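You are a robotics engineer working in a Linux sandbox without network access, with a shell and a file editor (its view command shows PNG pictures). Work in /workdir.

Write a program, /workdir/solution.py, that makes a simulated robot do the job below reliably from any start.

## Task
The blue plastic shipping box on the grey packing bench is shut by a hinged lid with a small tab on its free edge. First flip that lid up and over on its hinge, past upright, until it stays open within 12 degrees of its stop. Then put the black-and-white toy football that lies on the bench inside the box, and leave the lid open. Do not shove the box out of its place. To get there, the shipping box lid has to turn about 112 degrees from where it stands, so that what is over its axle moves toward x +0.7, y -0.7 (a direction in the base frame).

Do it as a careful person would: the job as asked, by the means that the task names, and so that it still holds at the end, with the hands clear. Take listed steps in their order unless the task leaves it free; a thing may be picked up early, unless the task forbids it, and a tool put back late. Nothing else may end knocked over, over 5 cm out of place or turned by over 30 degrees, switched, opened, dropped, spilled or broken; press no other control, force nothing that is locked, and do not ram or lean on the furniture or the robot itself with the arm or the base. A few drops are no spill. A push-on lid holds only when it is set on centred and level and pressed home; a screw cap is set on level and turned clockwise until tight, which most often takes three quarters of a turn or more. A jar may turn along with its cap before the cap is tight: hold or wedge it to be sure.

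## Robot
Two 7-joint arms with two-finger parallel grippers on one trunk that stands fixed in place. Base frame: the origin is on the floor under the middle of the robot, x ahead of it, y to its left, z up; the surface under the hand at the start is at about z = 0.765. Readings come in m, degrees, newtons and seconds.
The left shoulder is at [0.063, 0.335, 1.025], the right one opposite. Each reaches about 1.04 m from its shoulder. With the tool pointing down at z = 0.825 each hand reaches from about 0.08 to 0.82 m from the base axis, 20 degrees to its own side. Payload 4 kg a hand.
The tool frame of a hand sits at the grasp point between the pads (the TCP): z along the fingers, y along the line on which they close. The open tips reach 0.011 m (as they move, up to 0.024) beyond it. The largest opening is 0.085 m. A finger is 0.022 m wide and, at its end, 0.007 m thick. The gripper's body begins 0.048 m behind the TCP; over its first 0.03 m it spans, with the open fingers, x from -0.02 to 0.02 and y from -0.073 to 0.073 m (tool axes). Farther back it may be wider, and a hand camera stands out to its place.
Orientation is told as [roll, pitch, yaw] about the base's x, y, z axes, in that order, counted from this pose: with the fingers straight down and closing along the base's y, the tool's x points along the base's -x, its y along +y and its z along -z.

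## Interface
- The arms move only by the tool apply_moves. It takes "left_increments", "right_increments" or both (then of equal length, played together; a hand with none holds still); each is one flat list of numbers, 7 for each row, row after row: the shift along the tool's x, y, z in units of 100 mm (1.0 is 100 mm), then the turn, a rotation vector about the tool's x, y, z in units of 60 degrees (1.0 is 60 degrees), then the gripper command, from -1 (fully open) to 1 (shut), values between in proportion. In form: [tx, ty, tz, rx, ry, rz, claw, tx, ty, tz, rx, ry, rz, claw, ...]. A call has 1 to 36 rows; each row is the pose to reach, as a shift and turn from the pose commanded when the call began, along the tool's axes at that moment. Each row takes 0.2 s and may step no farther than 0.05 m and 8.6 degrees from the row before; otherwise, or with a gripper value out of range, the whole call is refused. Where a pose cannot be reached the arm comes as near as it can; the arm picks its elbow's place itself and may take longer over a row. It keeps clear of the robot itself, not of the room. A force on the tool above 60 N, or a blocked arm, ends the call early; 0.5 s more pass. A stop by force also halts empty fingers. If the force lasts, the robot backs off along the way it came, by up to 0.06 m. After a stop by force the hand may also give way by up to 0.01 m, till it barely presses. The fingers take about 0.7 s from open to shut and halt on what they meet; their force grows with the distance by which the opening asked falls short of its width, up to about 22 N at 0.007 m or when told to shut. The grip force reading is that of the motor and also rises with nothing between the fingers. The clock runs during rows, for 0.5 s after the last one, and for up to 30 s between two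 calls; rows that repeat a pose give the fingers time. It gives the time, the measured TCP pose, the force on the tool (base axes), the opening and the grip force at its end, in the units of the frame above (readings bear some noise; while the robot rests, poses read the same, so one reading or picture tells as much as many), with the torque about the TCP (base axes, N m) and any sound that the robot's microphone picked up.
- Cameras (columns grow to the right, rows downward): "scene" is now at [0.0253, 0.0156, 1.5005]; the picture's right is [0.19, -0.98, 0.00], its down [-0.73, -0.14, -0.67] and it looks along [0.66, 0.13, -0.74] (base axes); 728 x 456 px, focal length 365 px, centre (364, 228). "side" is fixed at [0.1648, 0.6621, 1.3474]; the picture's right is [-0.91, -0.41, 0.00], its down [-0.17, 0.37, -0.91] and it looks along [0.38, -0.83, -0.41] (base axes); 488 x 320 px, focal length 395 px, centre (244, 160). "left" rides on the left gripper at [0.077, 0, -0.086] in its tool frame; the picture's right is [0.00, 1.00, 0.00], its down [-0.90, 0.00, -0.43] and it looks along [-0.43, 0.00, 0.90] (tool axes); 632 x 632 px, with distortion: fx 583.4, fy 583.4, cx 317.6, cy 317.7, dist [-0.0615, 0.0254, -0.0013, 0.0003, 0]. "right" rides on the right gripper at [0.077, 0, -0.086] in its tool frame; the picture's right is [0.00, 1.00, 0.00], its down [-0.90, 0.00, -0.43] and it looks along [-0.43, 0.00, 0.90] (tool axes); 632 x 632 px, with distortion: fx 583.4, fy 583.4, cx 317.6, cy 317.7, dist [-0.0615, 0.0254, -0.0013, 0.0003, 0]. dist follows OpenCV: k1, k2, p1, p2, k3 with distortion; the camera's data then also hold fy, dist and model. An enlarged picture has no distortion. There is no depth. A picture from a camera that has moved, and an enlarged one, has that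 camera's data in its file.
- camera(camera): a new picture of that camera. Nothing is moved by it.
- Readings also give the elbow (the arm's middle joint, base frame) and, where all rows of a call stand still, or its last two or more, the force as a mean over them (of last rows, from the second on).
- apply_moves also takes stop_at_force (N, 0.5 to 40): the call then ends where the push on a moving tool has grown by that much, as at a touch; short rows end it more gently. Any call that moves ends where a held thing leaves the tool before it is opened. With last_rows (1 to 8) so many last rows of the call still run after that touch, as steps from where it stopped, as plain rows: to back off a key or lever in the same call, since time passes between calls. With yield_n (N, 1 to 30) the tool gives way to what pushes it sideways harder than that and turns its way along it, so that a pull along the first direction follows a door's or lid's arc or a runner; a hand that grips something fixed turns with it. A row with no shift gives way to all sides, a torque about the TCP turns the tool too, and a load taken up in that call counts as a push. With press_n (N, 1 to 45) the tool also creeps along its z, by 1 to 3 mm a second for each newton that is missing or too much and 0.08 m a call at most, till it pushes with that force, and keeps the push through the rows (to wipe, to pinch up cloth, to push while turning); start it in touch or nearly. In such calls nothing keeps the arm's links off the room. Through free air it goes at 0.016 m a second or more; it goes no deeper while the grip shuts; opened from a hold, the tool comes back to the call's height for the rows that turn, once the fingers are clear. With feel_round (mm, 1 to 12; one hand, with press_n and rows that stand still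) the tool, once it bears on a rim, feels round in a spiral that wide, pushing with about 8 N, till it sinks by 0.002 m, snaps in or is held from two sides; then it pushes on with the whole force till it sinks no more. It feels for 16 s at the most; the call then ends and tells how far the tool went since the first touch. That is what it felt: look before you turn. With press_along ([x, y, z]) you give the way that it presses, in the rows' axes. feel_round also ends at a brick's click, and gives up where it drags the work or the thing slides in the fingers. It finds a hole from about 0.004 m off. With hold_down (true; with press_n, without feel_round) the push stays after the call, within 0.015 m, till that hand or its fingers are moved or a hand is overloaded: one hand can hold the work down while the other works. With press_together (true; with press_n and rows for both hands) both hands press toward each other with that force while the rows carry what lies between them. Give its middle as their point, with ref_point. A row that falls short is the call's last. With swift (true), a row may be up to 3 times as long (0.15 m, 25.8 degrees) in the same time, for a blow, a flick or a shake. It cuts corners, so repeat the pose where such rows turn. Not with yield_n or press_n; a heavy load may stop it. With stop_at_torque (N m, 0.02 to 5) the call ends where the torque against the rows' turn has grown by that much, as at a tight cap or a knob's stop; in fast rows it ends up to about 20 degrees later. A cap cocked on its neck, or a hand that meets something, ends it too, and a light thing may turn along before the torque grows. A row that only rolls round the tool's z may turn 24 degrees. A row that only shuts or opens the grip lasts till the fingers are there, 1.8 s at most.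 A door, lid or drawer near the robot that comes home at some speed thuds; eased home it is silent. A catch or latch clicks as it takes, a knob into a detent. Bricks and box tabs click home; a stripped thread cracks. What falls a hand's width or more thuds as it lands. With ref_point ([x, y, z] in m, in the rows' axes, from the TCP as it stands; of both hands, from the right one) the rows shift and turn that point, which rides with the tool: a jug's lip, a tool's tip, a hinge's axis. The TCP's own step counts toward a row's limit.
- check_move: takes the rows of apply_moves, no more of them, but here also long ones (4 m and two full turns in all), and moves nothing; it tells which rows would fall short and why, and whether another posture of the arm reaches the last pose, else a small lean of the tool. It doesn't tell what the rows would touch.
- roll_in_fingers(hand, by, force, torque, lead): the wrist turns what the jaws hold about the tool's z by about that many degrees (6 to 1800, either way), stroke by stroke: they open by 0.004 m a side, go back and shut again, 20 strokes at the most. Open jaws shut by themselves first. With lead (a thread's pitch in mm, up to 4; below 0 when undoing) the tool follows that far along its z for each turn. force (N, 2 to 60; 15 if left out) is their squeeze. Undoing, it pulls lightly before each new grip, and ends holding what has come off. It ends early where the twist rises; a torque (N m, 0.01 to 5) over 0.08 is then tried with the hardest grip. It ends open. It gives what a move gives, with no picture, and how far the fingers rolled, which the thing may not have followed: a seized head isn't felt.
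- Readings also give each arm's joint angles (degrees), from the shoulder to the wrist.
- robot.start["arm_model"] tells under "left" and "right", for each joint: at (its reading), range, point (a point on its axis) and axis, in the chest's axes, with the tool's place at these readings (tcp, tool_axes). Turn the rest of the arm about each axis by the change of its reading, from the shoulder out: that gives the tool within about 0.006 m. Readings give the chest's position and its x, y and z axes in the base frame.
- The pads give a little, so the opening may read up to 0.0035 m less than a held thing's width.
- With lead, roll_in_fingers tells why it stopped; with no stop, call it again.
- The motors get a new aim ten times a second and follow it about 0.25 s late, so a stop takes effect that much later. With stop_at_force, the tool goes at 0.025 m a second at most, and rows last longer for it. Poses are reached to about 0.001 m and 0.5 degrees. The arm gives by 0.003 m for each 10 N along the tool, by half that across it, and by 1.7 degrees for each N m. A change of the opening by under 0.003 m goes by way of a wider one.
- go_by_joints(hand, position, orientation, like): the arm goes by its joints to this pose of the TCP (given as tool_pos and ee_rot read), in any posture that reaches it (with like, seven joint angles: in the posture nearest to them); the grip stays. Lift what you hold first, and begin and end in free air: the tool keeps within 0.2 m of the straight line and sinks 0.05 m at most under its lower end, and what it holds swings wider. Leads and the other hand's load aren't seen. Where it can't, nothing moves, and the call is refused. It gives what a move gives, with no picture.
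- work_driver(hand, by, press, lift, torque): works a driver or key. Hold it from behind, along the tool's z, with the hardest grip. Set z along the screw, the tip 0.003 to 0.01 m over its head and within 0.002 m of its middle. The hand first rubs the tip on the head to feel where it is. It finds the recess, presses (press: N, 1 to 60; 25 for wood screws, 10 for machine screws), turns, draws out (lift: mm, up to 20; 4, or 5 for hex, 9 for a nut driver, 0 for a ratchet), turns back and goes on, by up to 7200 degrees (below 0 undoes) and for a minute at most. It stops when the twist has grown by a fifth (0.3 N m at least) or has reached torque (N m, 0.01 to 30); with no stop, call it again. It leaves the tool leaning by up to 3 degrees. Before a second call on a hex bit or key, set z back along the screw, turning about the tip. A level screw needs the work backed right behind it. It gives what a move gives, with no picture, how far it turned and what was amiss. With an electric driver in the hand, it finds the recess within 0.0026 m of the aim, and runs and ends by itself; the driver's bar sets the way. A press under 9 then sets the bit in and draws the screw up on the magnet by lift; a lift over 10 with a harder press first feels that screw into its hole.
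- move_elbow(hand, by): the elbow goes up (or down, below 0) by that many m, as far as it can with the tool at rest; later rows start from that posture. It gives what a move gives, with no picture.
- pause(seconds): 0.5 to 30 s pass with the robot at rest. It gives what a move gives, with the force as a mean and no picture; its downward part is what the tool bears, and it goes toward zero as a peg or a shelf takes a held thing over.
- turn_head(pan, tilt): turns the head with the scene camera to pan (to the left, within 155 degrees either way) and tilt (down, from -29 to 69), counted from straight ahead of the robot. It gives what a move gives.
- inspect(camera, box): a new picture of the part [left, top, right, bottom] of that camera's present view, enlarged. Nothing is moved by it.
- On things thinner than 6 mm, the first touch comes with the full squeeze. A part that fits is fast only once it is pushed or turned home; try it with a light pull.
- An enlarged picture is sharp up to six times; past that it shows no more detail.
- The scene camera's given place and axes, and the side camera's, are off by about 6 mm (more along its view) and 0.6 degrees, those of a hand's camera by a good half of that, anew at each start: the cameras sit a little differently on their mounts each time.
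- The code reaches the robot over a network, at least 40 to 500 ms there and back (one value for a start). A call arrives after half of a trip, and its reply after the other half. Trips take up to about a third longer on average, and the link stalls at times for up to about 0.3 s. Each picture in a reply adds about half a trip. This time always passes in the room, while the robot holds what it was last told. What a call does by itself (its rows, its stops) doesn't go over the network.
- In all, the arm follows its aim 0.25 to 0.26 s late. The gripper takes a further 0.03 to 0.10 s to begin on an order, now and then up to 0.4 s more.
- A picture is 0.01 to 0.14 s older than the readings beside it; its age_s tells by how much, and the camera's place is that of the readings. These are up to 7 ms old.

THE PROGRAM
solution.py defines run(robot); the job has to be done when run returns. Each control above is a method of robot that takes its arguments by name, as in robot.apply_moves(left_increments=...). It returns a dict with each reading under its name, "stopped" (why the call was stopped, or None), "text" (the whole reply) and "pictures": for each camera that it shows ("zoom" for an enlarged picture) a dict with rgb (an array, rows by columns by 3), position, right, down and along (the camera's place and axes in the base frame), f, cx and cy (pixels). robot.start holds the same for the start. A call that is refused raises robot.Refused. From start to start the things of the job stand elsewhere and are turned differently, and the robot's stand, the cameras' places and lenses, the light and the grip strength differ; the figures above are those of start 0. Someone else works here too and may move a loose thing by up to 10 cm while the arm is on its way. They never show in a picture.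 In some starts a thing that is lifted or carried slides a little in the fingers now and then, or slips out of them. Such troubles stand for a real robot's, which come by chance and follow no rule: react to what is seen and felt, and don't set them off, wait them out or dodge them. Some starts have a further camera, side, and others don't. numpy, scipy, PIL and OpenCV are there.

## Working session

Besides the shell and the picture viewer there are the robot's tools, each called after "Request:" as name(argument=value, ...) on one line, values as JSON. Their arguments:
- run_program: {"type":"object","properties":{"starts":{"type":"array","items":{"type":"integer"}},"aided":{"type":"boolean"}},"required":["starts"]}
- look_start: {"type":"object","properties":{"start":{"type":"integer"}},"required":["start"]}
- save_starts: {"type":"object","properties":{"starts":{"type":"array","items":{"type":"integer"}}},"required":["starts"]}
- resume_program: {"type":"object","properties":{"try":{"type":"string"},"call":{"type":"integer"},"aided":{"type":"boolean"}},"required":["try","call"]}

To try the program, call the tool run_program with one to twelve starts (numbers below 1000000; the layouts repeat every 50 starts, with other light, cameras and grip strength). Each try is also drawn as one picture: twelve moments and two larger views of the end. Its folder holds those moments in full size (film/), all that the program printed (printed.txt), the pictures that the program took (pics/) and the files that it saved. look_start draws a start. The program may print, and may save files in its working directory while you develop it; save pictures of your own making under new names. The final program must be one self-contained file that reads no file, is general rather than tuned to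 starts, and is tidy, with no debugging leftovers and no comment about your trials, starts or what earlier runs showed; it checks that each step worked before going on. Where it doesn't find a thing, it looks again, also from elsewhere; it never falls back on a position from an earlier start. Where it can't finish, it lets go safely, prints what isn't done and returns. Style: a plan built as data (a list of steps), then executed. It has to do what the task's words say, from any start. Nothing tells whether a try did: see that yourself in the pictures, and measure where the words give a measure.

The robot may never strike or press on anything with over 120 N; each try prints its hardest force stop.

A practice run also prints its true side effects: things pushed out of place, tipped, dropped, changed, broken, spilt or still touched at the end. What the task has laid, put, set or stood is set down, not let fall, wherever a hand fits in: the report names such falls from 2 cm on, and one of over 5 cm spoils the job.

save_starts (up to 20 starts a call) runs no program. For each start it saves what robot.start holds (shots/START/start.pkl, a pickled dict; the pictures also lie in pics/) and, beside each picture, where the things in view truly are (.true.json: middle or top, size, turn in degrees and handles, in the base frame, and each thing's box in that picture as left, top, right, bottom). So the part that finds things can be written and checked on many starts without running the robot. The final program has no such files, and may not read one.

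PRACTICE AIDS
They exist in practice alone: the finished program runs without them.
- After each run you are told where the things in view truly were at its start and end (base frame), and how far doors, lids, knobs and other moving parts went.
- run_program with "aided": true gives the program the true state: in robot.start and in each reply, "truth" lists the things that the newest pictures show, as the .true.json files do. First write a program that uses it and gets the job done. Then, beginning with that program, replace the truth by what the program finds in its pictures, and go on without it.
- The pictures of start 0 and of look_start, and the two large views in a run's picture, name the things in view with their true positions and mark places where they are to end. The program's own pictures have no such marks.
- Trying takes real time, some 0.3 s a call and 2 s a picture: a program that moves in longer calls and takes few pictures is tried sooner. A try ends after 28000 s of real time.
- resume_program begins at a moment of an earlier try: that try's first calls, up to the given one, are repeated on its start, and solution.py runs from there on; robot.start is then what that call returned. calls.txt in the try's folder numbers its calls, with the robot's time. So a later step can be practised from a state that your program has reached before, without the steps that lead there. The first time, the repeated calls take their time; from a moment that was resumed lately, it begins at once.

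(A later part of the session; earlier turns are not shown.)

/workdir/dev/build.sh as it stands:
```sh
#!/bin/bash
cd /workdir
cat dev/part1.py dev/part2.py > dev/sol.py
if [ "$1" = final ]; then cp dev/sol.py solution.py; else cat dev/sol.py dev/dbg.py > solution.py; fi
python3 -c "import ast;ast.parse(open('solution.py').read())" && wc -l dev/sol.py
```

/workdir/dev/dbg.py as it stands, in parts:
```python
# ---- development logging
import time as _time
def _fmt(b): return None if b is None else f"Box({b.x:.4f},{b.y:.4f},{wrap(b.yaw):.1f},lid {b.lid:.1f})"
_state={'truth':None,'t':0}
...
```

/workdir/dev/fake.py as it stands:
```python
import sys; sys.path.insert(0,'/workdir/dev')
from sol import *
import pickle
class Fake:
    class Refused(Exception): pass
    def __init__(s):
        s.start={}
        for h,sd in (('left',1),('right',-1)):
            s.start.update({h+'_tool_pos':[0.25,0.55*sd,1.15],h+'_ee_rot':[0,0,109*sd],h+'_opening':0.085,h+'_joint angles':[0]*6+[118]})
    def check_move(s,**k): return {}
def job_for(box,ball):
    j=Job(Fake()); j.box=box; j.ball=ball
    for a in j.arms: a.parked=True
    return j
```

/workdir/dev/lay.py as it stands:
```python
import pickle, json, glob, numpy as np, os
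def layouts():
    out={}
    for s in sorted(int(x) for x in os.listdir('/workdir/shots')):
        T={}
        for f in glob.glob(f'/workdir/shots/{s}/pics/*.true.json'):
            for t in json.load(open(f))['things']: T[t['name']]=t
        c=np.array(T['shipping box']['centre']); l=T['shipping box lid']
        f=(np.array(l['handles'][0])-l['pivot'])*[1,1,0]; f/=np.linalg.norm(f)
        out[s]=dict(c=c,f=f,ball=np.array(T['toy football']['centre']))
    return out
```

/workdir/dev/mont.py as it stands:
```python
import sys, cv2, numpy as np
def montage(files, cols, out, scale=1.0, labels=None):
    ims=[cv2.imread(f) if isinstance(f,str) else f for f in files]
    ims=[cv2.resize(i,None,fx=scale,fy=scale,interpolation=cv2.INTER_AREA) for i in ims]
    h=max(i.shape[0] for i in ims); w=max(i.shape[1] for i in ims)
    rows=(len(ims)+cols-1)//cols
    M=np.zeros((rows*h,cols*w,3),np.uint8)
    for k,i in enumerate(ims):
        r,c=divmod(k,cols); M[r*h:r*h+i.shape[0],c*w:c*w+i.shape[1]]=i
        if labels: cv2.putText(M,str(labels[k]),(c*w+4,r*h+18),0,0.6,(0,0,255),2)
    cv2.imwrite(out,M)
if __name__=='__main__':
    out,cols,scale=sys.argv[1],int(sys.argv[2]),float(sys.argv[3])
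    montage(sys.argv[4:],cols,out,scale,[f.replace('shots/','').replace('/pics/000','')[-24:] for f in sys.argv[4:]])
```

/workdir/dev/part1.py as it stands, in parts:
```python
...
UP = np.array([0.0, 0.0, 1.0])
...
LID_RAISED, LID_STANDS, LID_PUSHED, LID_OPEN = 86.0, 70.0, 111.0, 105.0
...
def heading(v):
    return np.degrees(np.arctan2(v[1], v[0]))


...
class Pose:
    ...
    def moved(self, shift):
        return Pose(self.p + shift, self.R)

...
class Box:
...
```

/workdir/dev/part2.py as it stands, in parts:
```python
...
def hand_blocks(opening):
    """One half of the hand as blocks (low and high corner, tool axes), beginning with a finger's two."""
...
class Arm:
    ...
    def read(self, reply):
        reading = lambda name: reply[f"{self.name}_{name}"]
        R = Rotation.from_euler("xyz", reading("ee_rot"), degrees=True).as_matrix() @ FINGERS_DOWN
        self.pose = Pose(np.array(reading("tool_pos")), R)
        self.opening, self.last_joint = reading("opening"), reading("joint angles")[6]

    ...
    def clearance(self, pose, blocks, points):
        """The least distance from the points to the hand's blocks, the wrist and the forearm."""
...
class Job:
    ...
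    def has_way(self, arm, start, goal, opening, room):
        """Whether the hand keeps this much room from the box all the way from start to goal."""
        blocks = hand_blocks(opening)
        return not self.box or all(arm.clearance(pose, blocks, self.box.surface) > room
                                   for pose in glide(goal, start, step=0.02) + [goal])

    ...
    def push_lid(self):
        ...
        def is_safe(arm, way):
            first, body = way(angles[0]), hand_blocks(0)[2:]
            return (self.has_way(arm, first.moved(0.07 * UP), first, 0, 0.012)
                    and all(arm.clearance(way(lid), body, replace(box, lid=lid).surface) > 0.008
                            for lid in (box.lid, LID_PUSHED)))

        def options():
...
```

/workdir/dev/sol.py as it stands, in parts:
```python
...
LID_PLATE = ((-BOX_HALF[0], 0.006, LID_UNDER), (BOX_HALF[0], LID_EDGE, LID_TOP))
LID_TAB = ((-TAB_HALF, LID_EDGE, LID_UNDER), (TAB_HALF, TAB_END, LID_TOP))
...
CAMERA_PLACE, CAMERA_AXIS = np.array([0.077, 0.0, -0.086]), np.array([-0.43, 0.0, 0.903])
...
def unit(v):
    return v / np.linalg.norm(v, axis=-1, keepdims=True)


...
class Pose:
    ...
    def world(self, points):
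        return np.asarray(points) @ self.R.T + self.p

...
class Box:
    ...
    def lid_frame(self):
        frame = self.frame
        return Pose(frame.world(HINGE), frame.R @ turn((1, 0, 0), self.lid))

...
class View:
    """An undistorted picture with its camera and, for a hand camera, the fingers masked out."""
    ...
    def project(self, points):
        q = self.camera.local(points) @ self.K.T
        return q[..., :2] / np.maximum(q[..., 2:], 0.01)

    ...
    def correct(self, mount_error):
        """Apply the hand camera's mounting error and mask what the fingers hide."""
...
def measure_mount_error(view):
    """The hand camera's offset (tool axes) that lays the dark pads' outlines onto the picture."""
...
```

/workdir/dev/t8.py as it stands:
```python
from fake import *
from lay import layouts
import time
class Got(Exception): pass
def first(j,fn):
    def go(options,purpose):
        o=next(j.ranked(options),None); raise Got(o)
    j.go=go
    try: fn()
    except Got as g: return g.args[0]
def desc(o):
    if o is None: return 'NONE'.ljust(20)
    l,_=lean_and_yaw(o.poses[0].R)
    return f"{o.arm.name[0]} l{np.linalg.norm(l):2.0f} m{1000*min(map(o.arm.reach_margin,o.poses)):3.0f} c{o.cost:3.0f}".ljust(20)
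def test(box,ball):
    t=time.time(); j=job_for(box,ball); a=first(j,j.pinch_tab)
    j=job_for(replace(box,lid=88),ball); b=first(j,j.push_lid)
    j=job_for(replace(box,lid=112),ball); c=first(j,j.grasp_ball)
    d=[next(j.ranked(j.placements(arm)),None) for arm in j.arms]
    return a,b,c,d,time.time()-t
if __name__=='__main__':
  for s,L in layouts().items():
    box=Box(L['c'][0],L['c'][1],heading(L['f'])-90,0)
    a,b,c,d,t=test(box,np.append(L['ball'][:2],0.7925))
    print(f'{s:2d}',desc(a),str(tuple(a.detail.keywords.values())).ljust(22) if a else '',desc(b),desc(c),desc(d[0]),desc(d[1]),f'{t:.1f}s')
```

```bash
cd /workdir; python3 - <<'E'
s=open('dev/part2.py').read()
s=s.replace('''            first, body = way(angles[0]), hand_blocks(0)[2:]
            return (self.has_way(arm, first.moved(0.07 * UP), first, 0, 0.012)
                    and all(arm.clearance(way(lid), body, replace(box, lid=lid).surface) > 0.008
                            for lid in (box.lid, LID_PUSHED)))
''','''            first, behind_fingers = way(angles[0]), hand_blocks(0)[2:]
            return (self.has_way(arm, first.moved(0.07 * UP), first, 0, 0.012)
                    and arm.clearance(way(LID_PUSHED), behind_fingers, replace(box, lid=LID_PUSHED).surface) > 0.006)
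''')
open('dev/part2.py','w').write(s)
E
dev/build.sh; cd dev; cat > t9.py <<'E'
from t8 import *
L=layouts()[4]
box=Box(L['c'][0],L['c'][1],heading(L['f'])-90,0)
a,b,c,d,t=test(box,np.append(L['ball'][:2],0.7925)); print(desc(b))
E
python3 t9.py
```

```text
900 dev/sol.py
l l30 m 27 c 72     
```

Request:
run_program(starts=[0,4,8,10], aided=true)

```text
start 0: the program ran to its end; ended at 209 s after 140 calls; force stops 0; side effects: none; picture: runs/012_start0/film.png
truly, at the start (base frame, m): shipping box lid middle [0.544, 0.059, 0.853], turned to -0.0 degrees (shut 0.0, open 112.0); toy football middle [0.749, -0.033, 0.792], turned -140.0 degrees; shipping box middle [0.546, 0.057, 0.807], turned -134.0 degrees
truly, at the end (base frame, m): shipping box lid middle [0.628, -0.024, 0.927], turned to 112.0 degrees (shut 0.0, open 112.0); toy football middle [0.749, -0.033, 0.792], turned -140.0 degrees; shipping box middle [0.548, 0.053, 0.807], turned -134.0 degrees
truly, parts that move: shipping box lid turns from 0 (shut) to 112 (open) degrees: -0 at the start, -0 to 112 on the way, 112 at the end; start button slides from 0 (shut) to 5 (open) mm: -0 at the start, -0 to -0 on the way, -0 at the end
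0 camera left TRUE box(0.548,0.053,46.2,lid 112.0) ball [0.749, -0.033, 0.792]
   box Box(0.5474,0.0539,45.9,lid 110.8) ball None cpu 4.7
Could not find the football: its check failed.
    #121 t=182.2 left 4 rows -> [0.5992, 0.0454, 0.9785] rpy [-0.1, 59.9, 151.7] open 0.0752 grip 0.0 F [0.1, 0.9, -1.1] J [-104, -67, -85, 122, -129, 73, 89]  
    #122 t=183.8 left 4 rows -> [0.5992, 0.0453, 0.9785] rpy [-0.1, 59.9, 151.7] open 0.0854 grip 0.1 F [-0.6, 0.7, -0.1] J [-104, -67, -85, 122, -129, 73, 89]  
== find the football t=183.8
    #124 t=188.6 left 16 rows -> [0.2481, 0.5475, 1.1457] rpy [0.2, 0.0, -161.1] open 0.0854 grip 0.0 F [-1.0, 0.3, 0.0] J [-149, -21, -68, 90, -19, 98, 61]  
   box Box(0.5474,0.0539,45.9,lid 110.8) ball None cpu 0.0
Could not find the football: the hand was stopped on its way to its resting place.
    #125 t=191.1 left 4 rows -> [0.2471, 0.5477, 1.1448] rpy [0.2, 0.0, -161.1] open 0.0752 grip 0.1 F [-0.1, -0.7, -0.2] J [-149, -21, -68, 90, -19, 98, 61]  
    #126 t=192.7 left 4 rows -> [0.2472, 0.5477, 1.1448] rpy [0.2, 0.0, -161.1] open 0.0853 grip 0.0 F [0.0, -0.2, 0.0] J [-149, -21, -68, 90, -19, 98, 61]  
== find the football t=192.7
    #128 t=193.8 left 1 rows -> [0.2497, 0.5511, 1.151] rpy [-0.3, 0.2, -161.1] open 0.0853 grip 0.0 F [0.1, -0.3, -0.4] J [-149, -20, -68, 89, -19, 98, 61]  
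    went to its resting place: left cost 0 lean 0 margin 0.070 
    #130 camera scene TRUE box(0.548,0.053,46.2,lid 112.0) ball [0.749, -0.033, 0.792]
    #132 camera scene TRUE box(0.548,0.053,46.2,lid 112.0) ball [0.749, -0.033, 0.792]
    #134 camera scene TRUE box(0.548,0.053,46.2,lid 112.0) ball [0.749, -0.033, 0.792]
    #136 camera scene TRUE box(0.548,0.053,46.2,lid 112.0) ball [0.749, -0.033, 0.792]
    #138 t=205.4 left 7 rows -> [0.3139, 0.4562, 1.1471] rpy [16.1, 25.8, -135.5] open 0.0853 grip 0.0 F [0.5, 0.6, 0.0] J [-128, -38, -29, 112, -48, 100, 55]  
   box Box(0.5474,0.0539,45.9,lid 110.8) ball None cpu 2.5
Could not find the football: the hand was stopped on its way to a place to look from.
    #139 t=207.0 left 4 rows -> [0.3139, 0.4558, 1.1468] rpy [16.1, 25.7, -135.5] open 0.0751 grip 0.1 F [0.6, -0.1, -0.1] J [-128, -38, -29, 112, -48, 100, 55]  
    #140 t=208.7 left 4 rows -> [0.3139, 0.4558, 1.1468] rpy [16.1, 25.7, -135.5] open 0.0854 grip 0.1 F [0.0, -0.2, 0.0] J [-128, -38, -29, 112, -48, 100, 55]  
Not done: find the football, grasp the football, carry it over the box, set it down inside, take the hands away.

start 4: the program ran to its end; ended at 117 s after 65 calls; force stops 0; side effects: none; picture: runs/012_start4/film.png
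truly, at the start (base frame, m): shipping box lid middle [0.812, -0.024, 0.853], turned to -0.0 degrees (shut 0.0, open 112.0); toy football middle [0.46, -0.18, 0.792], turned 152.0 degrees; shipping box middle [0.809, -0.024, 0.807], turned 86.0 degrees
truly, at the end (base frame, m): shipping box lid middle [0.694, -0.017, 0.927], turned to 112.0 degrees (shut 0.0, open 112.0); toy football middle [0.82, -0.022, 0.796], turned 139.0 degrees; shipping box middle [0.805, -0.025, 0.807], turned 86.0 degrees
truly, parts that move: shipping box lid turns from 0 (shut) to 112 (open) degrees: -0 at the start, -0 to 112 on the way, 112 at the end; start button slides from 0 (shut) to 5 (open) mm: -0 at the start, -0 to -0 on the way, -0 at the end; stop button slides from 0 (shut) to 5 (open) mm: -0 at the start, -0 to -0 on the way, -0 at the end; main switch turns from 0 (shut) to 90 (open) degrees: 90 at the start, 90 to 90 on the way, 90 at the end; jog button slides from 0 (shut) to 5 (open) mm: -0 at the start, -0 to -0 on the way, -0 at the end; lane selector turns from -60 (shut) to 60 (open) degrees: -60 at the start, -60 to -60 on the way, -60 at the end; reset button slides from 0 (shut) to 5 (open) mm: -0 at the start, -0 to -0 on the way, -0 at the end; direction selector turns from -45 (shut) to 45 (open) degrees: 45 at the start, 45 to 45 on the way, 45 at the end
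0544 grip 34.9 F [0.2, -0.3, 0.3] J [19, 32, -1, 130, -3, -2, 4]  
   box Box(0.8002,-0.0228,-93.2,lid 110.4) ball [ 0.46   -0.179   0.7925] cpu 2.0
== carry it over the box t=85.9
    #52 t=88.1 right 7 rows -> [0.4163, -0.1946, 0.9199] rpy [-0.2, 19.9, -158.6] open 0.0544 grip 35.1 F [0.0, -1.4, -0.6] J [20, 8, 0, 129, -2, 23, 3]  
    #54 t=95.8 right 28 rows -> [0.7853, -0.0403, 0.8991] rpy [-6.9, 24.3, -174.5] open 0.0544 grip 34.0 F [-0.9, 0.3, -0.7] J [26, 55, 12, 51, -13, 50, -8]  
    went to the inside of the box: right cost 14 lean 25 margin 0.030 
   box Box(0.8002,-0.0228,-93.2,lid 110.4) ball [ 0.46   -0.179   0.7925] cpu 1.5
== set it down inside t=95.8
    #55 t=100.7 right 4 rows -> [0.8282, -0.0249, 0.8037] rpy [-7.0, 24.2, -174.5] open 0.0537 grip 33.0 F [0.0, 0.3, -0.9] J [25, 69, 11, 38, -14, 49, -9]  
    #56 t=104.0 right 11 rows -> [0.8291, -0.0246, 0.7952] rpy [-6.8, 24.4, -174.3] open 0.0545 grip 33.8 F [0.1, -0.1, 0.2] J [25, 70, 11, 38, -14, 48, -9] STOP stopped in row 11 (right hand): the force on the tool changed by as much as was asked; the commanded pose now lies on the row's line, as far along as the tool got 
    #57 t=105.6 right 4 rows -> [0.8283, -0.0245, 0.7951] rpy [-6.8, 24.4, -174.3] open 0.0675 grip 0.1 F [0.2, -0.3, -0.7] J [25, 70, 11, 38, -14, 48, -9]  
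    #58 t=107.6 right 6 rows -> [0.788, -0.0427, 0.8982] rpy [-6.9, 23.9, -174.3] open 0.0675 grip 0.1 F [-0.3, 0.0, 0.1] J [25, 56, 11, 49, -12, 51, -8]  
    #59 t=109.2 right 4 rows -> [0.788, -0.0427, 0.8984] rpy [-6.9, 23.9, -174.3] open 0.0853 grip 0.0 F [-0.2, 0.6, -0.8] J [25, 56, 11, 49, -12, 51, -8]  
   box Box(0.8002,-0.0228,-93.2,lid 110.4) ball [ 0.8291 -0.0246  0.7952] cpu 0.0
    #61 t=111.7 right 8 rows -> [0.6837, -0.0729, 1.1579] rpy [0.0, 44.7, -157.1] open 0.0853 grip 0.1 F [-0.8, -0.3, 0.2] J [27, 20, 7, 78, -6, 38, 5]  
    went to a place to look from: right cost 6 lean 45 margin 0.154 
    #62 camera right TRUE box(0.805,-0.025,86.0,lid 112.0) ball [0.82, -0.022, 0.796]
    #63 camera right TRUE box(0.805,-0.025,86.0,lid 112.0) ball [0.82, -0.022, 0.796]
== take the hands away t=111.7
    #65 t=116.7 right 17 rows -> [0.2494, -0.5502, 1.1511] rpy [-0.1, -0.1, -169.3] open 0.0853 grip 0.1 F [-0.1, -0.1, 0.4] J [-9, -5, 37, 91, 3, 93, 56]  
    went to its resting place: right cost 3 lean 0 margin 0.070 
   box Box(0.7998,-0.0226,-93.3,lid 110.3) ball [ 0.8178 -0.0216  0.7965] cpu 0.0
Done: the lid is open and the football lies in the box.

start 8: the program ran to its end; ended at 132 s after 75 calls; force stops 0; side effects: ship box was pushed out of place; picture: runs/012_start8/film.png
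truly, at the start (base frame, m): shipping box lid middle [0.852, 0.133, 0.853], turned to -0.0 degrees (shut 0.0, open 112.0); toy football middle [0.39, -0.228, 0.792], turned -126.0 degrees; shipping box middle [0.853, 0.13, 0.807], turned -163.0 degrees
truly, at the end (base frame, m): shipping box lid middle [0.923, 0.158, 0.853], turned to -0.0 degrees (shut 0.0, open 112.0); toy football middle [0.39, -0.228, 0.792], turned -126.0 degrees; shipping box middle [0.925, 0.156, 0.807], turned -151.0 degrees; start button middle [0.84, -0.088, 0.829], slid to -0.0 (shut 0.0, open 0.005); main switch middle [0.92, -0.096, 0.832], turned to 90.0 degrees (shut 0.0, open 90.0); grey order bin middle [0.95, 0.45, 0.812], turned 0.0 degrees; stop button middle [0.84, -0.15, 0.829], slid to -0.0 (shut 0.0, open 0.005)
truly, parts that move: shipping box lid turns from 0 (shut) to 112 (open) degrees: -0 at the start, -0 to 45.1 on the way, -0 at the end; start button slides from 0 (shut) to 5 (open) mm: -0 at the start, -0 to -0 on the way, -0 at the end; stop button slides from 0 (shut) to 5 (open) mm: -0 at the start, -0 to -0 on the way, -0 at the end; main switch turns from 0 (shut) to 90 (open) degrees: 90 at the start, 90 to 90 on the way, 90 at the end; jog button slides from 0 (shut) to 5 (open) mm: -0 at the start, -0 to -0 on the way, -0 at the end; lane selector turns from -60 (shut) to 60 (open) degrees: -60 at the start, -60 to -60 on the way, -60 at the end; reset button slides from 0 (shut) to 5 (open) mm: -0 at the start, -0 to -0 on the way, -0 at the end
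ll [ 0.386  -0.224   0.7925] cpu 0.7
Could not pinch the tab: the box has been moved.
    #63 t=116.2 left 4 rows -> [0.8175, 0.1954, 0.9028] rpy [-5.2, 19.9, 119.2] open 0.0754 grip 0.2 F [0.8, 1.3, -0.6] J [7, 62, 8, 34, -22, 70, 61]  
    #64 t=117.6 left 4 rows -> [0.8028, 0.2101, 0.9598] rpy [-5.2, 20.0, 119.2] open 0.0754 grip 0.0 F [-0.3, 0.4, -0.4] J [6, 57, 8, 34, -22, 75, 61]  
    #65 t=119.2 left 4 rows -> [0.8029, 0.2102, 0.9597] rpy [-5.2, 20.0, 119.2] open 0.0852 grip 0.0 F [0.1, -0.6, -0.7] J [6, 57, 8, 33, -22, 75, 61]  
== measure the box t=119.2
    #67 t=122.1 left 10 rows -> [0.7527, 0.1397, 1.1127] rpy [-0.1, 45.1, 164.2] open 0.0852 grip 0.1 F [-0.1, 0.3, 0.6] J [30, 28, 24, 76, -24, 34, 17]  
    went to a place to look from: left cost 9 lean 45 margin 0.144 
    #68 camera left TRUE box(0.925,0.156,28.6,lid -0.0) ball [0.39, -0.228, 0.792]
   box Box(0.9278,0.1556,29.5,lid 0.0) ball [ 0.386  -0.224   0.7925] cpu 0.5
== pinch the tab t=122.1
   box Box(0.9278,0.1556,29.5,lid 0.0) ball [ 0.386  -0.224   0.7925] cpu 0.2
Could not pinch the tab: no arm can get to the tab.
    #69 t=124.6 left 4 rows -> [0.7527, 0.1393, 1.1122] rpy [-0.2, 45.1, 164.1] open 0.0754 grip 0.0 F [0.0, 0.1, -0.2] J [30, 28, 24, 76, -24, 34, 17]  
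    #70 t=126.2 left 4 rows -> [0.7527, 0.1393, 1.1122] rpy [-0.2, 45.1, 164.1] open 0.0852 grip 0.1 F [-0.5, -1.0, 0.2] J [30, 28, 24, 76, -24, 34, 17]  
== measure the box t=126.2
    #72 t=127.7 left 2 rows -> [0.8024, 0.1811, 1.1132] rpy [-0.4, 44.9, 167.8] open 0.0852 grip 0.1 F [0.1, 0.3, -0.3] J [24, 34, 24, 66, -25, 39, 17]  
    went to a place to look from: left cost 5 lean 45 margin 0.110 
    #73 camera left TRUE box(0.925,0.156,28.6,lid -0.0) ball [0.39, -0.228, 0.792]
   box Box(0.9272,0.1544,29.6,lid 0.0) ball [ 0.386  -0.224   0.7925] cpu 0.3
== pinch the tab t=127.7
   box Box(0.9272,0.1544,29.6,lid 0.0) ball [ 0.386  -0.224   0.7925] cpu 0.2
Could not pinch the tab: no arm can get to the tab.
    #74 t=129.9 left 4 rows -> [0.8024, 0.1802, 1.113] rpy [-0.3, 44.9, 168.2] open 0.0753 grip 0.2 F [0.4, -0.2, 0.4] J [24, 34, 25, 66, -25, 39, 16]  
    #75 t=131.6 left 4 rows -> [0.8024, 0.1803, 1.113] rpy [-0.3, 44.9, 168.2] open 0.085 grip 0.2 F [0.3, -0.3, 0.2] J [24, 34, 25, 66, -25, 39, 16]  
Not done: pinch the tab, raise the lid, see the lid stand, push the lid to its stop, see the lid stay open, find the football, grasp the football, carry it over the box, set it down inside, take the hands away.

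start 10: the program ran to its end; ended at 103 s after 61 calls; force stops 0; side effects: none; picture: runs/012_start10/film.png
truly, at the start (base frame, m): shipping box lid middle [0.585, -0.025, 0.853], turned to -0.0 degrees (shut 0.0, open 112.0); toy football middle [0.757, -0.16, 0.792], turned 147.0 degrees; shipping box middle [0.588, -0.026, 0.807], turned -101.0 degrees
truly, at the end (base frame, m): shipping box lid middle [0.694, -0.046, 0.927], turned to 112.0 degrees (shut 0.0, open 112.0); toy football middle [0.559, -0.018, 0.796], turned 61.0 degrees; shipping box middle [0.585, -0.024, 0.807], turned -102.0 degrees
truly, parts that move: shipping box lid turns from 0 (shut) to 112 (open) degrees: -0 at the start, -0 to 112 on the way, 112 at the end; main switch turns from 0 (shut) to 90 (open) degrees: 90 at the start, 90 to 90 on the way, 90 at the end; jog button slides from 0 (shut) to 5 (open) mm: -0 at the start, -0 to -0 on the way, -0 at the end; lane selector turns from -60 (shut) to 60 (open) degrees: -60 at the start, -60 to -60 on the way, -60 at the end; direction selector turns from -45 (shut) to 45 (open) degrees: 45 at the start, 45 to 45 on the way, 45 at the end; start button slides from 0 (shut) to 5 (open) mm: -0 at the start, -0 to -0 on the way, -0 at the end; emergency stop knob slides from 0 (shut) to 13 (open) mm: 0 at the start, 0 to 0 on the way, 0 at the end; speed selector turns from -45 (shut) to 45 (open) degrees: 45 at the start, 45 to 45 on the way, 45 at the end
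-0.6, -0.4] J [-157, -77, -108, 45, -88, 88, 95]  
   box Box(0.5884,-0.0247,78.3,lid 110.5) ball [ 0.758  -0.16    0.7925] cpu 2.1
== carry it over the box t=76.7
    #48 t=78.7 right 7 rows -> [0.7472, -0.2054, 0.9194] rpy [-0.1, 19.9, -105.9] open 0.0545 grip 36.9 F [0.4, -0.3, -0.7] J [-162, -68, -105, 42, -84, 99, 93]  
    #50 t=84.8 right 22 rows -> [0.5595, -0.0183, 0.8989] rpy [0.2, 0.1, 167.7] open 0.0545 grip 37.2 F [-0.6, -0.2, -1.5] J [-120, -72, -84, 65, -76, 102, -4]  
    went to the inside of the box: right cost 0 lean 0 margin 0.112 
   box Box(0.5884,-0.0247,78.3,lid 110.5) ball [ 0.758  -0.16    0.7925] cpu 1.0
== set it down inside t=84.8
    #51 t=89.1 right 4 rows -> [0.5588, -0.0183, 0.8034] rpy [0.0, 0.0, 167.7] open 0.0545 grip 36.9 F [-0.4, -0.8, -0.8] J [-119, -80, -88, 71, -81, 95, -1]  
    #52 t=91.3 right 11 rows -> [0.5592, -0.0181, 0.7984] rpy [0.0, 0.0, 167.7] open 0.0545 grip 37.0 F [0.3, 0.6, 0.4] J [-119, -80, -88, 72, -82, 95, -1] STOP stopped in row 8 (right hand): the force on the tool changed by as much as was asked; the commanded pose now lies on the row's line, as far along as the tool got 
    #53 t=92.9 right 4 rows -> [0.5592, -0.0182, 0.7985] rpy [0.0, 0.0, 167.7] open 0.0673 grip 0.1 F [0.3, 0.1, -1.1] J [-119, -80, -88, 72, -82, 95, -1]  
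    #54 t=94.7 right 6 rows -> [0.5591, -0.019, 0.8988] rpy [-0.1, 0.1, 167.2] open 0.0673 grip 0.1 F [-0.3, -0.5, 0.0] J [-120, -72, -85, 66, -75, 102, -5]  
    #55 t=96.4 right 4 rows -> [0.5591, -0.0189, 0.8987] rpy [-0.1, 0.1, 167.2] open 0.0853 grip 0.1 F [0.7, 0.3, -0.2] J [-120, -72, -85, 66, -75, 102, -5]  
   box Box(0.5884,-0.0247,78.3,lid 110.5) ball [ 0.5592 -0.0181  0.7984] cpu 0.0
    #57 t=98.7 right 8 rows -> [0.556, -0.0997, 1.1743] rpy [-16.2, 25.6, 176.8] open 0.0853 grip 0.0 F [0.1, 0.5, -0.8] J [-113, -46, -67, 77, -73, 98, 22]  
    went to a place to look from: right cost 2 lean 30 margin 0.155 
    #58 camera right TRUE box(0.585,-0.024,78.5,lid 112.0) ball [0.559, -0.018, 0.796]
    #59 camera right TRUE box(0.585,-0.024,78.5,lid 112.0) ball [0.559, -0.018, 0.796]
== take the hands away t=98.7
    #61 t=102.7 right 14 rows -> [0.2476, -0.5486, 1.1499] rpy [-0.1, 0.4, -168.9] open 0.0853 grip 0.1 F [0.6, 0.4, 0.0] J [-128, -7, -66, 90, -7, 93, 72]  
    went to its resting place: right cost 3 lean 0 margin 0.070 
   box Box(0.5890,-0.0243,78.3,lid 110.4) ball [ 0.563  -0.0173  0.7965] cpu 0.0
Done: the lid is open and the football lies in the box.
```

```bash
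cd /workdir; python3 - <<'E'
s=open('dev/dbg.py').read()
s=s.replace("import time as _time\n","""import time as _time, builtins as _b
_log=open('log.txt','w')
def _p(*a): _b.print(*a,file=_log,flush=True)
def print(*a): _p(*a); _b.print(*a)
""")
head,tail=s.split("def _fmt",1)
tail=tail.replace("print(","_p(")
open('dev/dbg.py','w').write(head+"def _fmt"+tail)
E
grep -v "check_move\|rows -> .*open 0.07[45].*" runs/012_start0/printed.txt | sed -n 1,200p | cut -c1-200 | grep -n "==\|went\|Could\|STOP\|box B" | sed -n 12,50p; echo; sed -n 8,62p runs/012_start8/printed.txt | cut -c1-260
```

```text
29:== raise the lid t=37.5
32:   box Box(0.5470,0.0551,46.1,lid 86.0) ball [ 0.741  -0.024   0.7925] cpu 0.0
33:== see the lid stand t=49.3
35:    went to a place to look from: left cost 2 lean 30 margin 0.168 
37:   box Box(0.5481,0.0541,46.0,lid 85.3) ball [ 0.741  -0.024   0.7925] cpu 0.4
38:== push the lid to its stop t=51.2
40:    went to the raised lid: left cost 8 lean 15 margin 0.060 {'R': array([[ 0.44777879, -0.8666526 ,  0.22001686],
49:   box Box(0.5481,0.0541,46.0,lid 111.0) ball [ 0.741  -0.024   0.7925] cpu 0.8
50:== see the lid stay open t=70.5
52:    went to a place to look from: left cost 1 lean 30 margin 0.168 
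54:   box Box(0.5474,0.0539,45.9,lid 110.8) ball [ 0.741  -0.024   0.7925] cpu 0.4
55:== find the football t=72.2
57:    went to a place to look from: left cost 23 lean 60 margin 0.069 
60:    went to its resting place: left cost 3 lean 0 margin 0.070 
66:    went to a place to look from: left cost 3 lean 30 margin 0.083 
69:    went to a place to look from: left cost 1 lean 30 margin 0.150 
72:    went to a place to look from: left cost 1 lean 30 margin 0.179 
75:    went to a place to look from: left cost 2 lean 30 margin 0.091 
78:    went to a place to look from: left cost 23 lean 60 margin 0.079 
80:   box Box(0.5474,0.0539,45.9,lid 110.8) ball None cpu 5.3
81:Could not find the football: its check failed.
83:== find the football t=113.2
85:    went to its resting place: left cost 12 lean 0 margin 0.070 
91:    went to a place to look from: left cost 3 lean 30 margin 0.057 
94:    went to a place to look from: left cost 1 lean 30 margin 0.150 
97:    went to a place to look from: left cost 6 lean 30 margin 0.179 
100:    went to a place to look from: left cost 2 lean 30 margin 0.091 
103:    went to a place to look from: left cost 23 lean 60 margin 0.078 
105:   box Box(0.5474,0.0539,45.9,lid 110.8) ball None cpu 4.9
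106:Could not find the football: its check failed.
108:== find the football t=148.3
110:    went to its resting place: left cost 12 lean 0 margin 0.070 
116:    went to a place to look from: left cost 3 lean 30 margin 0.057 
119:    went to a place to look from: left cost 1 lean 30 margin 0.150 
122:    went to a place to look from: left cost 6 lean 30 margin 0.179 
125:    went to a place to look from: left cost 2 lean 30 margin 0.091 
128:    went to a place to look from: left cost 23 lean 60 margin 0.079 
130:   box Box(0.5474,0.0539,45.9,lid 110.8) ball None cpu 4.7
131:Could not find the football: its check failed.

== measure the box t=8.9
    #8 t=14.6 right 20 rows -> [0.7333, 0.0574, 1.1118] rpy [0.2, 44.9, -149.4] open 0.0853 grip 0.1 F [0.3, -0.8, 1.2] J [35, 36, 11, 61, -12, 39, 8]  
    went to a place to look from: right cost 9 lean 45 margin 0.093 
    #9 camera right TRUE box(0.853,0.130,17.4,lid -0.0) ball [0.39, -0.228, 0.792]
   box Box(0.8513,0.1287,17.1,lid 0.0) ball [ 0.386  -0.224   0.7925] cpu 0.9
== pinch the tab t=14.6
    #11 t=20.8 right 20 rows -> [0.251, -0.5494, 1.151] rpy [-0.1, 0.2, -139.0] open 0.0853 grip 0.1 F [-0.1, -0.8, 0.2] J [-2, -6, 42, 91, 4, 93, 85]  
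    went to its resting place: right cost 3 lean 0 margin 0.070 
    #13 t=25.1 left 17 rows -> [0.7929, 0.2453, 0.9566] rpy [-9.8, 19.9, 106.9] open 0.0851 grip 0.0 F [-0.3, -0.1, -0.2] J [4, 54, 12, 42, -28, 71, 79]  
    went to the tab: left cost 85 lean 22 margin 0.039 {'tilts': (20, 65), 'camera_side': -1, 'skew': -10}
    #14 camera left TRUE box(0.853,0.130,17.4,lid -0.0) ball [0.39, -0.228, 0.792]
    fit Box(0.8552,0.1284,17.7,lid 0.0) agreement 1.00
    #15 t=29.5 left 3 rows -> [0.8135, 0.2274, 0.903] rpy [-9.8, 19.9, 107.9] open 0.0851 grip 0.0 F [0.8, 0.3, -0.5] J [5, 59, 12, 40, -28, 67, 78]  
    #16 camera left TRUE box(0.853,0.130,17.4,lid -0.0) ball [0.39, -0.228, 0.792]
    fit Box(0.8546,0.1284,17.7,lid 0.0) agreement 1.00
    #17 t=33.3 left 2 rows -> [0.8244, 0.2173, 0.8652] rpy [-9.7, 19.9, 107.9] open 0.0851 grip 0.1 F [0.5, -0.7, 0.0] J [6, 63, 13, 39, -30, 65, 78]  
    #18 camera left TRUE box(0.853,0.130,17.5,lid -0.0) ball [0.39, -0.228, 0.792]
    fit Box(0.8547,0.1280,18.0,lid 0.0) agreement 1.00
    #19 t=36.4 left 4 rows -> [0.8242, 0.2173, 0.8662] rpy [-9.9, 19.9, 107.8] open 0.0663 grip 0.1 F [0.9, -0.4, 1.7] J [6, 63, 13, 39, -30, 65, 78]  
    #20 t=38.0 left 4 rows -> [0.8249, 0.2183, 0.8685] rpy [-10.2, 20.0, 107.8] open 0.0589 grip 1.3 F [0.7, -0.4, 2.3] J [6, 63, 13, 39, -30, 64, 78]  
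   box Box(0.8548,0.1282,17.8,lid 0.0) ball [ 0.386  -0.224   0.7925] cpu 3.9
Could not pinch the tab: its check failed.
    #21 t=39.7 left 4 rows -> [0.8244, 0.2172, 0.866] rpy [-10.2, 20.0, 107.8] open 0.0754 grip 0.1 F [0.1, 0.9, 1.2] J [6, 63, 13, 40, -30, 64, 78]  
    #22 t=41.5 left 6 rows -> [0.796, 0.2451, 0.9571] rpy [-10.0, 20.0, 106.9] open 0.0754 grip 0.1 F [-1.2, -0.2, 0.0] J [4, 54, 12, 41, -28, 72, 79]  
    #23 t=43.2 left 4 rows -> [0.7961, 0.2451, 0.9569] rpy [-10.0, 19.9, 106.9] open 0.0851 grip 0.1 F [-0.2, 0.2, 0.1] J [4, 54, 13, 41, -28, 72, 79]  
== measure the box t=43.2
    #25 t=46.4 left 12 rows -> [0.7318, 0.1607, 1.1123] rpy [-0.3, 45.0, 165.3] open 0.0851 grip 0.0 F [0.0, 0.6, 0.2] J [35, 25, 32, 82, -29, 34, 22]  
    went to a place to look from: left cost 10 lean 45 margin 0.166 
    #26 camera left TRUE box(0.858,0.128,16.3,lid -0.0) ball [0.39, -0.228, 0.792]
   box Box(0.8603,0.1274,17.0,lid 0.0) ball [ 0.386  -0.224   0.7925] cpu 1.2
== pinch the tab t=46.4
    #28 t=51.1 left 12 rows -> [0.8047, 0.2426, 0.9573] rpy [-10.0, 19.8, 106.9] open 0.0851 grip 0.0 F [-0.2, 0.2, 0.5] J [4, 56, 13, 37, -28, 74, 78]  
    went to the tab: left cost 80 lean 22 margin 0.030 {'tilts': (20, 65), 'camera_side': -1, 'skew': -10}
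    #29 camera left TRUE box(0.858,0.128,16.3,lid -0.0) ball [0.39, -0.228, 0.792]
    fit Box(0.8617,0.1267,16.9,lid 0.0) agreement 1.00
    #30 t=55.8 left 3 rows -> [0.8233, 0.2265, 0.9014] rpy [-9.9, 19.8, 107.1] open 0.0851 grip 0.0 F [0.4, -1.0, -0.7] J [5, 62, 13, 35, -28, 70, 78]  
    #31 camera left TRUE box(0.858,0.128,16.3,lid -0.0) ball [0.39, -0.228, 0.792]
    fit Box(0.8611,0.1265,16.9,lid 0.0) agreement 1.00
    #32 t=59.5 left 2 rows -> [0.8336, 0.2159, 0.8648] rpy [-9.9, 19.7, 107.0] open 0.0851 grip 0.0 F [-0.7, -0.1, 0.3] J [6, 65, 12, 34, -28, 67, 77]  
    #33 camera left TRUE box(0.858,0.127,16.3,lid -0.0) ball [0.39, -0.228, 0.792]
    fit Box(0.8617,0.1258,17.3,lid 0.0) agreement 1.00
    #34 t=63.0 left 4 rows -> [0.834, 0.2154, 0.8681] rpy [-10.1, 20.2, 107.0] open 0.0664 grip 0.2 F [0.0, 0.4, 3.7] J [5, 65, 12, 34, -29, 67, 78]  
    #35 t=64.9 left 4 rows -> [0.834, 0.2163, 0.8681] rpy [-10.6, 20.3, 106.8] open 0.0589 grip 1.5 F [0.2, 0.9, 4.5] J [6, 64, 12, 36, -29, 66, 78]  
   box Box(0.8615,0.1263,17.1,lid 0.0) ball [ 0.386  -0.224   0.7925] cpu 4.5
Could not pinch the tab: its check failed.
    #36 t=67.0 left 4 rows -> [0.8339, 0.2165, 0.8683] rpy [-10.7, 20.2, 106.8] open 0.0756 grip 0.0 F [-0.3, -0.8, -0.2] J [6, 64, 12, 36, -29, 65, 78]  
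    #37 t=68.8 left 6 rows -> [0.8037, 0.2436, 0.9567] rpy [-10.2, 20.1, 107.0] open 0.0756 grip 0.0 F [-0.1, 0.5, -0.4] J [3, 56, 11, 38, -27, 72, 78]  
    #38 t=70.5 left 4 rows -> [0.8038, 0.2432, 0.9562] rpy [-10.2, 20.1, 107.0] open 0.0851 grip 0.0 F [-0.6, -0.7, -0.2] J [4, 56, 11, 38, -27, 72, 78]  
== measure the box t=70.5
    #40 t=73.7 left 12 rows -> [0.7384, 0.1593, 1.1112] rpy [0.0, 44.9, 165.5] open 0.0851 grip 0.0 F [0.2, -0.8, -0.8] J [33, 26, 30, 80, -29, 34, 22]  
    went to a place to look from: left cost 10 lean 45 margin 0.160 
    #41 camera left TRUE box(0.866,0.125,15.7,lid -0.0) ball [0.39, -0.228, 0.792]
   box Box(0.8681,0.1251,16.1,lid 0.0) ball [ 0.386  -0.224   0.7925] cpu 1.3
== pinch the tab t=73.7
    #43 t=78.7 left 12 rows -> [0.8147, 0.2424, 0.9574] rpy [-10.0, 20.0, 106.2] open 0.0851 grip 0.0 F [0.4, 0.5, -0.4] J [3, 59, 12, 32, -27, 76, 77]  
```

```bash
cd /workdir; sed -n 62,92p runs/012_start8/printed.txt | cut -c1-250
```

```text
    #43 t=78.7 left 12 rows -> [0.8147, 0.2424, 0.9574] rpy [-10.0, 20.0, 106.2] open 0.0851 grip 0.0 F [0.4, 0.5, -0.4] J [3, 59, 12, 32, -27, 76, 77]  
    went to the tab: left cost 80 lean 22 margin 0.019 {'tilts': (20, 65), 'camera_side': -1, 'skew': -10}
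    #44 camera left TRUE box(0.866,0.125,15.7,lid -0.0) ball [0.39, -0.228, 0.792]
    fit Box(0.8697,0.1241,16.0,lid 0.0) agreement 1.00
    #45 t=83.5 left 3 rows -> [0.8322, 0.2241, 0.9011] rpy [-10.0, 19.9, 106.2] open 0.0851 grip 0.1 F [0.1, 0.3, 0.4] J [4, 64, 11, 30, -27, 72, 77]  
    #46 camera left TRUE box(0.866,0.125,15.7,lid -0.0) ball [0.39, -0.228, 0.792]
    fit Box(0.8691,0.1241,16.1,lid 0.0) agreement 1.00
    #47 t=87.6 left 2 rows -> [0.842, 0.2127, 0.8638] rpy [-9.9, 20.0, 106.2] open 0.0851 grip 0.1 F [0.4, -0.7, -0.5] J [5, 68, 11, 28, -27, 70, 76]  
    #48 camera left TRUE box(0.866,0.124,15.7,lid -0.0) ball [0.39, -0.228, 0.792]
    fit Box(0.8697,0.1229,16.6,lid 0.0) agreement 1.00
    #49 t=90.8 left 4 rows -> [0.8424, 0.2127, 0.8635] rpy [-10.0, 19.9, 106.3] open 0.0664 grip 0.2 F [0.3, 0.9, 0.2] J [5, 68, 11, 28, -27, 70, 76]  
    #50 t=92.7 left 4 rows -> [0.8425, 0.2126, 0.8639] rpy [-10.1, 19.9, 106.2] open 0.0607 grip 12.8 F [0.1, -0.3, 0.9] J [5, 68, 11, 28, -27, 69, 76]  
   box Box(0.8696,0.1236,16.3,lid 0.0) ball [ 0.386  -0.224   0.7925] cpu 4.6
== raise the lid t=92.7
    #51 t=96.9 left 30 rows -> [0.8559, 0.1655, 0.9798] rpy [-9.2, 44.3, 106.8] open 0.0586 grip 0.0 F [-0.6, 0.2, 0.3] J [-3, 63, -3, 31, -40, 68, 81] STOP stopped in row 18 (left hand): the held thing left the tool; the commanded pose is now the me
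   box Box(0.8696,0.1236,16.3,lid 86.0) ball [ 0.386  -0.224   0.7925] cpu 0.0
Could not raise the lid: the tab was lost on the way up.
    #52 t=98.5 left 4 rows -> [0.8559, 0.1653, 0.9803] rpy [-9.3, 44.3, 106.8] open 0.0754 grip 0.0 F [0.2, 0.4, 0.0] J [-3, 63, -3, 31, -40, 68, 81]  
    #53 t=100.2 left 4 rows -> [0.8553, 0.1644, 1.0402] rpy [-9.2, 44.2, 106.8] open 0.0754 grip 0.0 F [-0.4, -0.1, 0.0] J [-2, 63, -2, 19, -38, 77, 73]  
    #54 t=101.8 left 4 rows -> [0.8553, 0.1649, 1.0415] rpy [-9.2, 44.2, 106.8] open 0.0852 grip 0.0 F [0.3, 0.2, -0.2] J [-2, 63, -2, 18, -38, 77, 73]  
== measure the box t=101.8
    #56 t=105.2 left 12 rows -> [0.7477, 0.1544, 1.1587] rpy [0.1, 45.0, 165.3] open 0.0852 grip 0.0 F [0.3, 0.4, -0.1] J [28, 26, 24, 71, -20, 41, 14]  
    went to a place to look from: left cost 10 lean 45 margin 0.127 
    #57 camera left TRUE box(0.871,0.105,28.6,lid -0.0) ball [0.39, -0.228, 0.792]
   box Box(0.8737,0.1035,29.5,lid 0.0) ball [ 0.386  -0.224   0.7925] cpu 2.1
== pinch the tab t=105.2
    #59 t=110.5 left 10 rows -> [0.8014, 0.2082, 0.9609] rpy [-5.2, 19.9, 119.1] open 0.0852 grip 0.0 F [-0.3, 0.1, 1.2] J [6, 57, 9, 34, -22, 75, 61]  
    went to the tab: left cost 55 lean 21 margin 0.024 {'tilts': (20, 65), 'camera_side': -1, 'skew': -5}
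    #60 camera left TRUE box(0.871,0.105,28.6,lid -0.0) ball [0.39, -0.228, 0.792]
    fit Box(0.8742,0.1040,29.3,lid 0.0) agreement 1.00
    #61 t=114.1 left 3 rows -> [0.8176, 0.1953, 0.9029] rpy [-5.2, 19.9, 119.2] open 0.0852 grip 0.1 F [-0.4, 1.0, -0.1] J [7, 62, 8, 34, -22, 70, 61]  
```

```bash
cd /workdir; cat > dev/ld.py <<'E'
import sys; sys.path.insert(0,'/workdir/dev')
from sol import *
import pickle, glob
def load(f,opening=0.0852):
    d=pickle.load(open(f,'rb')); (name,pic),=d['pictures'].items()
    if name=='scene': v=View(pic)
    else:
        C=np.column_stack([pic[k] for k in('right','down','along')])
        a=unit(np.array([-0.43,0,0.903])); M=np.column_stack([[0,1,0],np.cross(a,[0,1,0]),a])
        R=Rotation.from_matrix(C@M.T).as_matrix()
        v=View(pic,d.get('tool') and Pose(*d['tool']) or Pose(pic['position']-R@CAMERA_PLACE,R),d.get('opening',opening))
    T={x['name']:x for x in d.get('truth',[])}; tb=None
    if 'shipping box lid' in T and 'shipping box' in T:
        l=T['shipping box lid']; c=np.array(T['shipping box']['centre']); f=unit((c-l['pivot'])*[1,1,0]); ax=np.array(l['axis'],float); f2=np.cross(UP,ax); f2*=np.sign(f2@f)
        tb=Box(c[0],c[1],heading(f2)-90,l['now'])
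    return v,tb,T
E
cat > dev/t10.py <<'E'
from ld import *
from mont import montage
ims=[]
for f in ['runs/011_start0/cam013.pkl','runs/011_start0/cam017.pkl','runs/012_start8/cam014.pkl','runs/012_start4/cam014.pkl']:
    try: v,tb,T=load('/workdir/'+f)
    except Exception as e: print(e); continue
    e,c=measure_mount_error(v); v.correct(e); print(e,c,tb,T['shipping box lid'])
    im=v.rgb.astype(np.uint8)[...,::-1].copy()
    for part in (LID_PLATE,LID_TAB):
        (x0,y0,_),(x1,y1,z)=part
        cv2.polylines(im,[np.round(v.project(tb.lid_frame.world([(x0,y0,z),(x1,y0,z),(x1,y1,z),(x0,y1,z)]))).astype(np.int32)],True,(0,0,255),1)
    ims.append(im)
montage(ims,2,'/workdir/dev/m1.png',0.8)
E
ls runs/012_start4/*.pkl; cd dev; python3 t10.py
```

```text
runs/012_start4/cam010.pkl
runs/012_start4/cam013.pkl
runs/012_start4/cam016.pkl
runs/012_start4/cam018.pkl
runs/012_start4/cam020.pkl
runs/012_start4/cam029.pkl
runs/012_start4/cam040.pkl
runs/012_start4/cam043.pkl
runs/012_start4/cam046.pkl
runs/012_start4/cam048.pkl
runs/012_start4/cam050.pkl
runs/012_start4/cam062.pkl
runs/012_start4/cam063.pkl
[-0.0044  0.0016 -0.0023] 0.70803505 Box(x=np.float64(0.546), y=np.float64(0.057), yaw=np.float64(46.21887523513132), lid=-0.0) {'name': 'shipping box lid', 'centre': [0.544, 0.059, 0.853], 'handles': [[0.484, 0.116, 0.853]], 'moves': 'turns', 'axis': [0.69, 0.72, 0.0], 'pivot': [0.603, 0.002, 0.852], 'now': -0.0, 'shut_open': [0.0, 112.0]}
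[-0.0044  0.0016 -0.0023] 0.7537612 Box(x=np.float64(0.546), y=np.float64(0.057), yaw=np.float64(46.21887523513132), lid=-0.0) {'name': 'shipping box lid', 'centre': [0.544, 0.059, 0.853], 'handles': [[0.484, 0.116, 0.853]], 'moves': 'turns', 'axis': [0.69, 0.72, 0.0], 'pivot': [0.603, 0.002, 0.852], 'now': -0.0, 'shut_open': [0.0, 112.0]}
[-0.0082 -0.0033  0.0105] 0.6618236 Box(x=np.float64(0.853), y=np.float64(0.13), yaw=np.float64(17.35402463626133), lid=-0.0) {'name': 'shipping box lid', 'centre': [0.852, 0.133, 0.853], 'handles': [[0.828, 0.212, 0.853]], 'moves': 'turns', 'axis': [0.96, 0.3, 0.0], 'pivot': [0.876, 0.055, 0.852], 'now': -0.0, 'shut_open': [0.0, 112.0]}
[Errno 2] No such file or directory: '/workdir/runs/012_start4/cam014.pkl'
```

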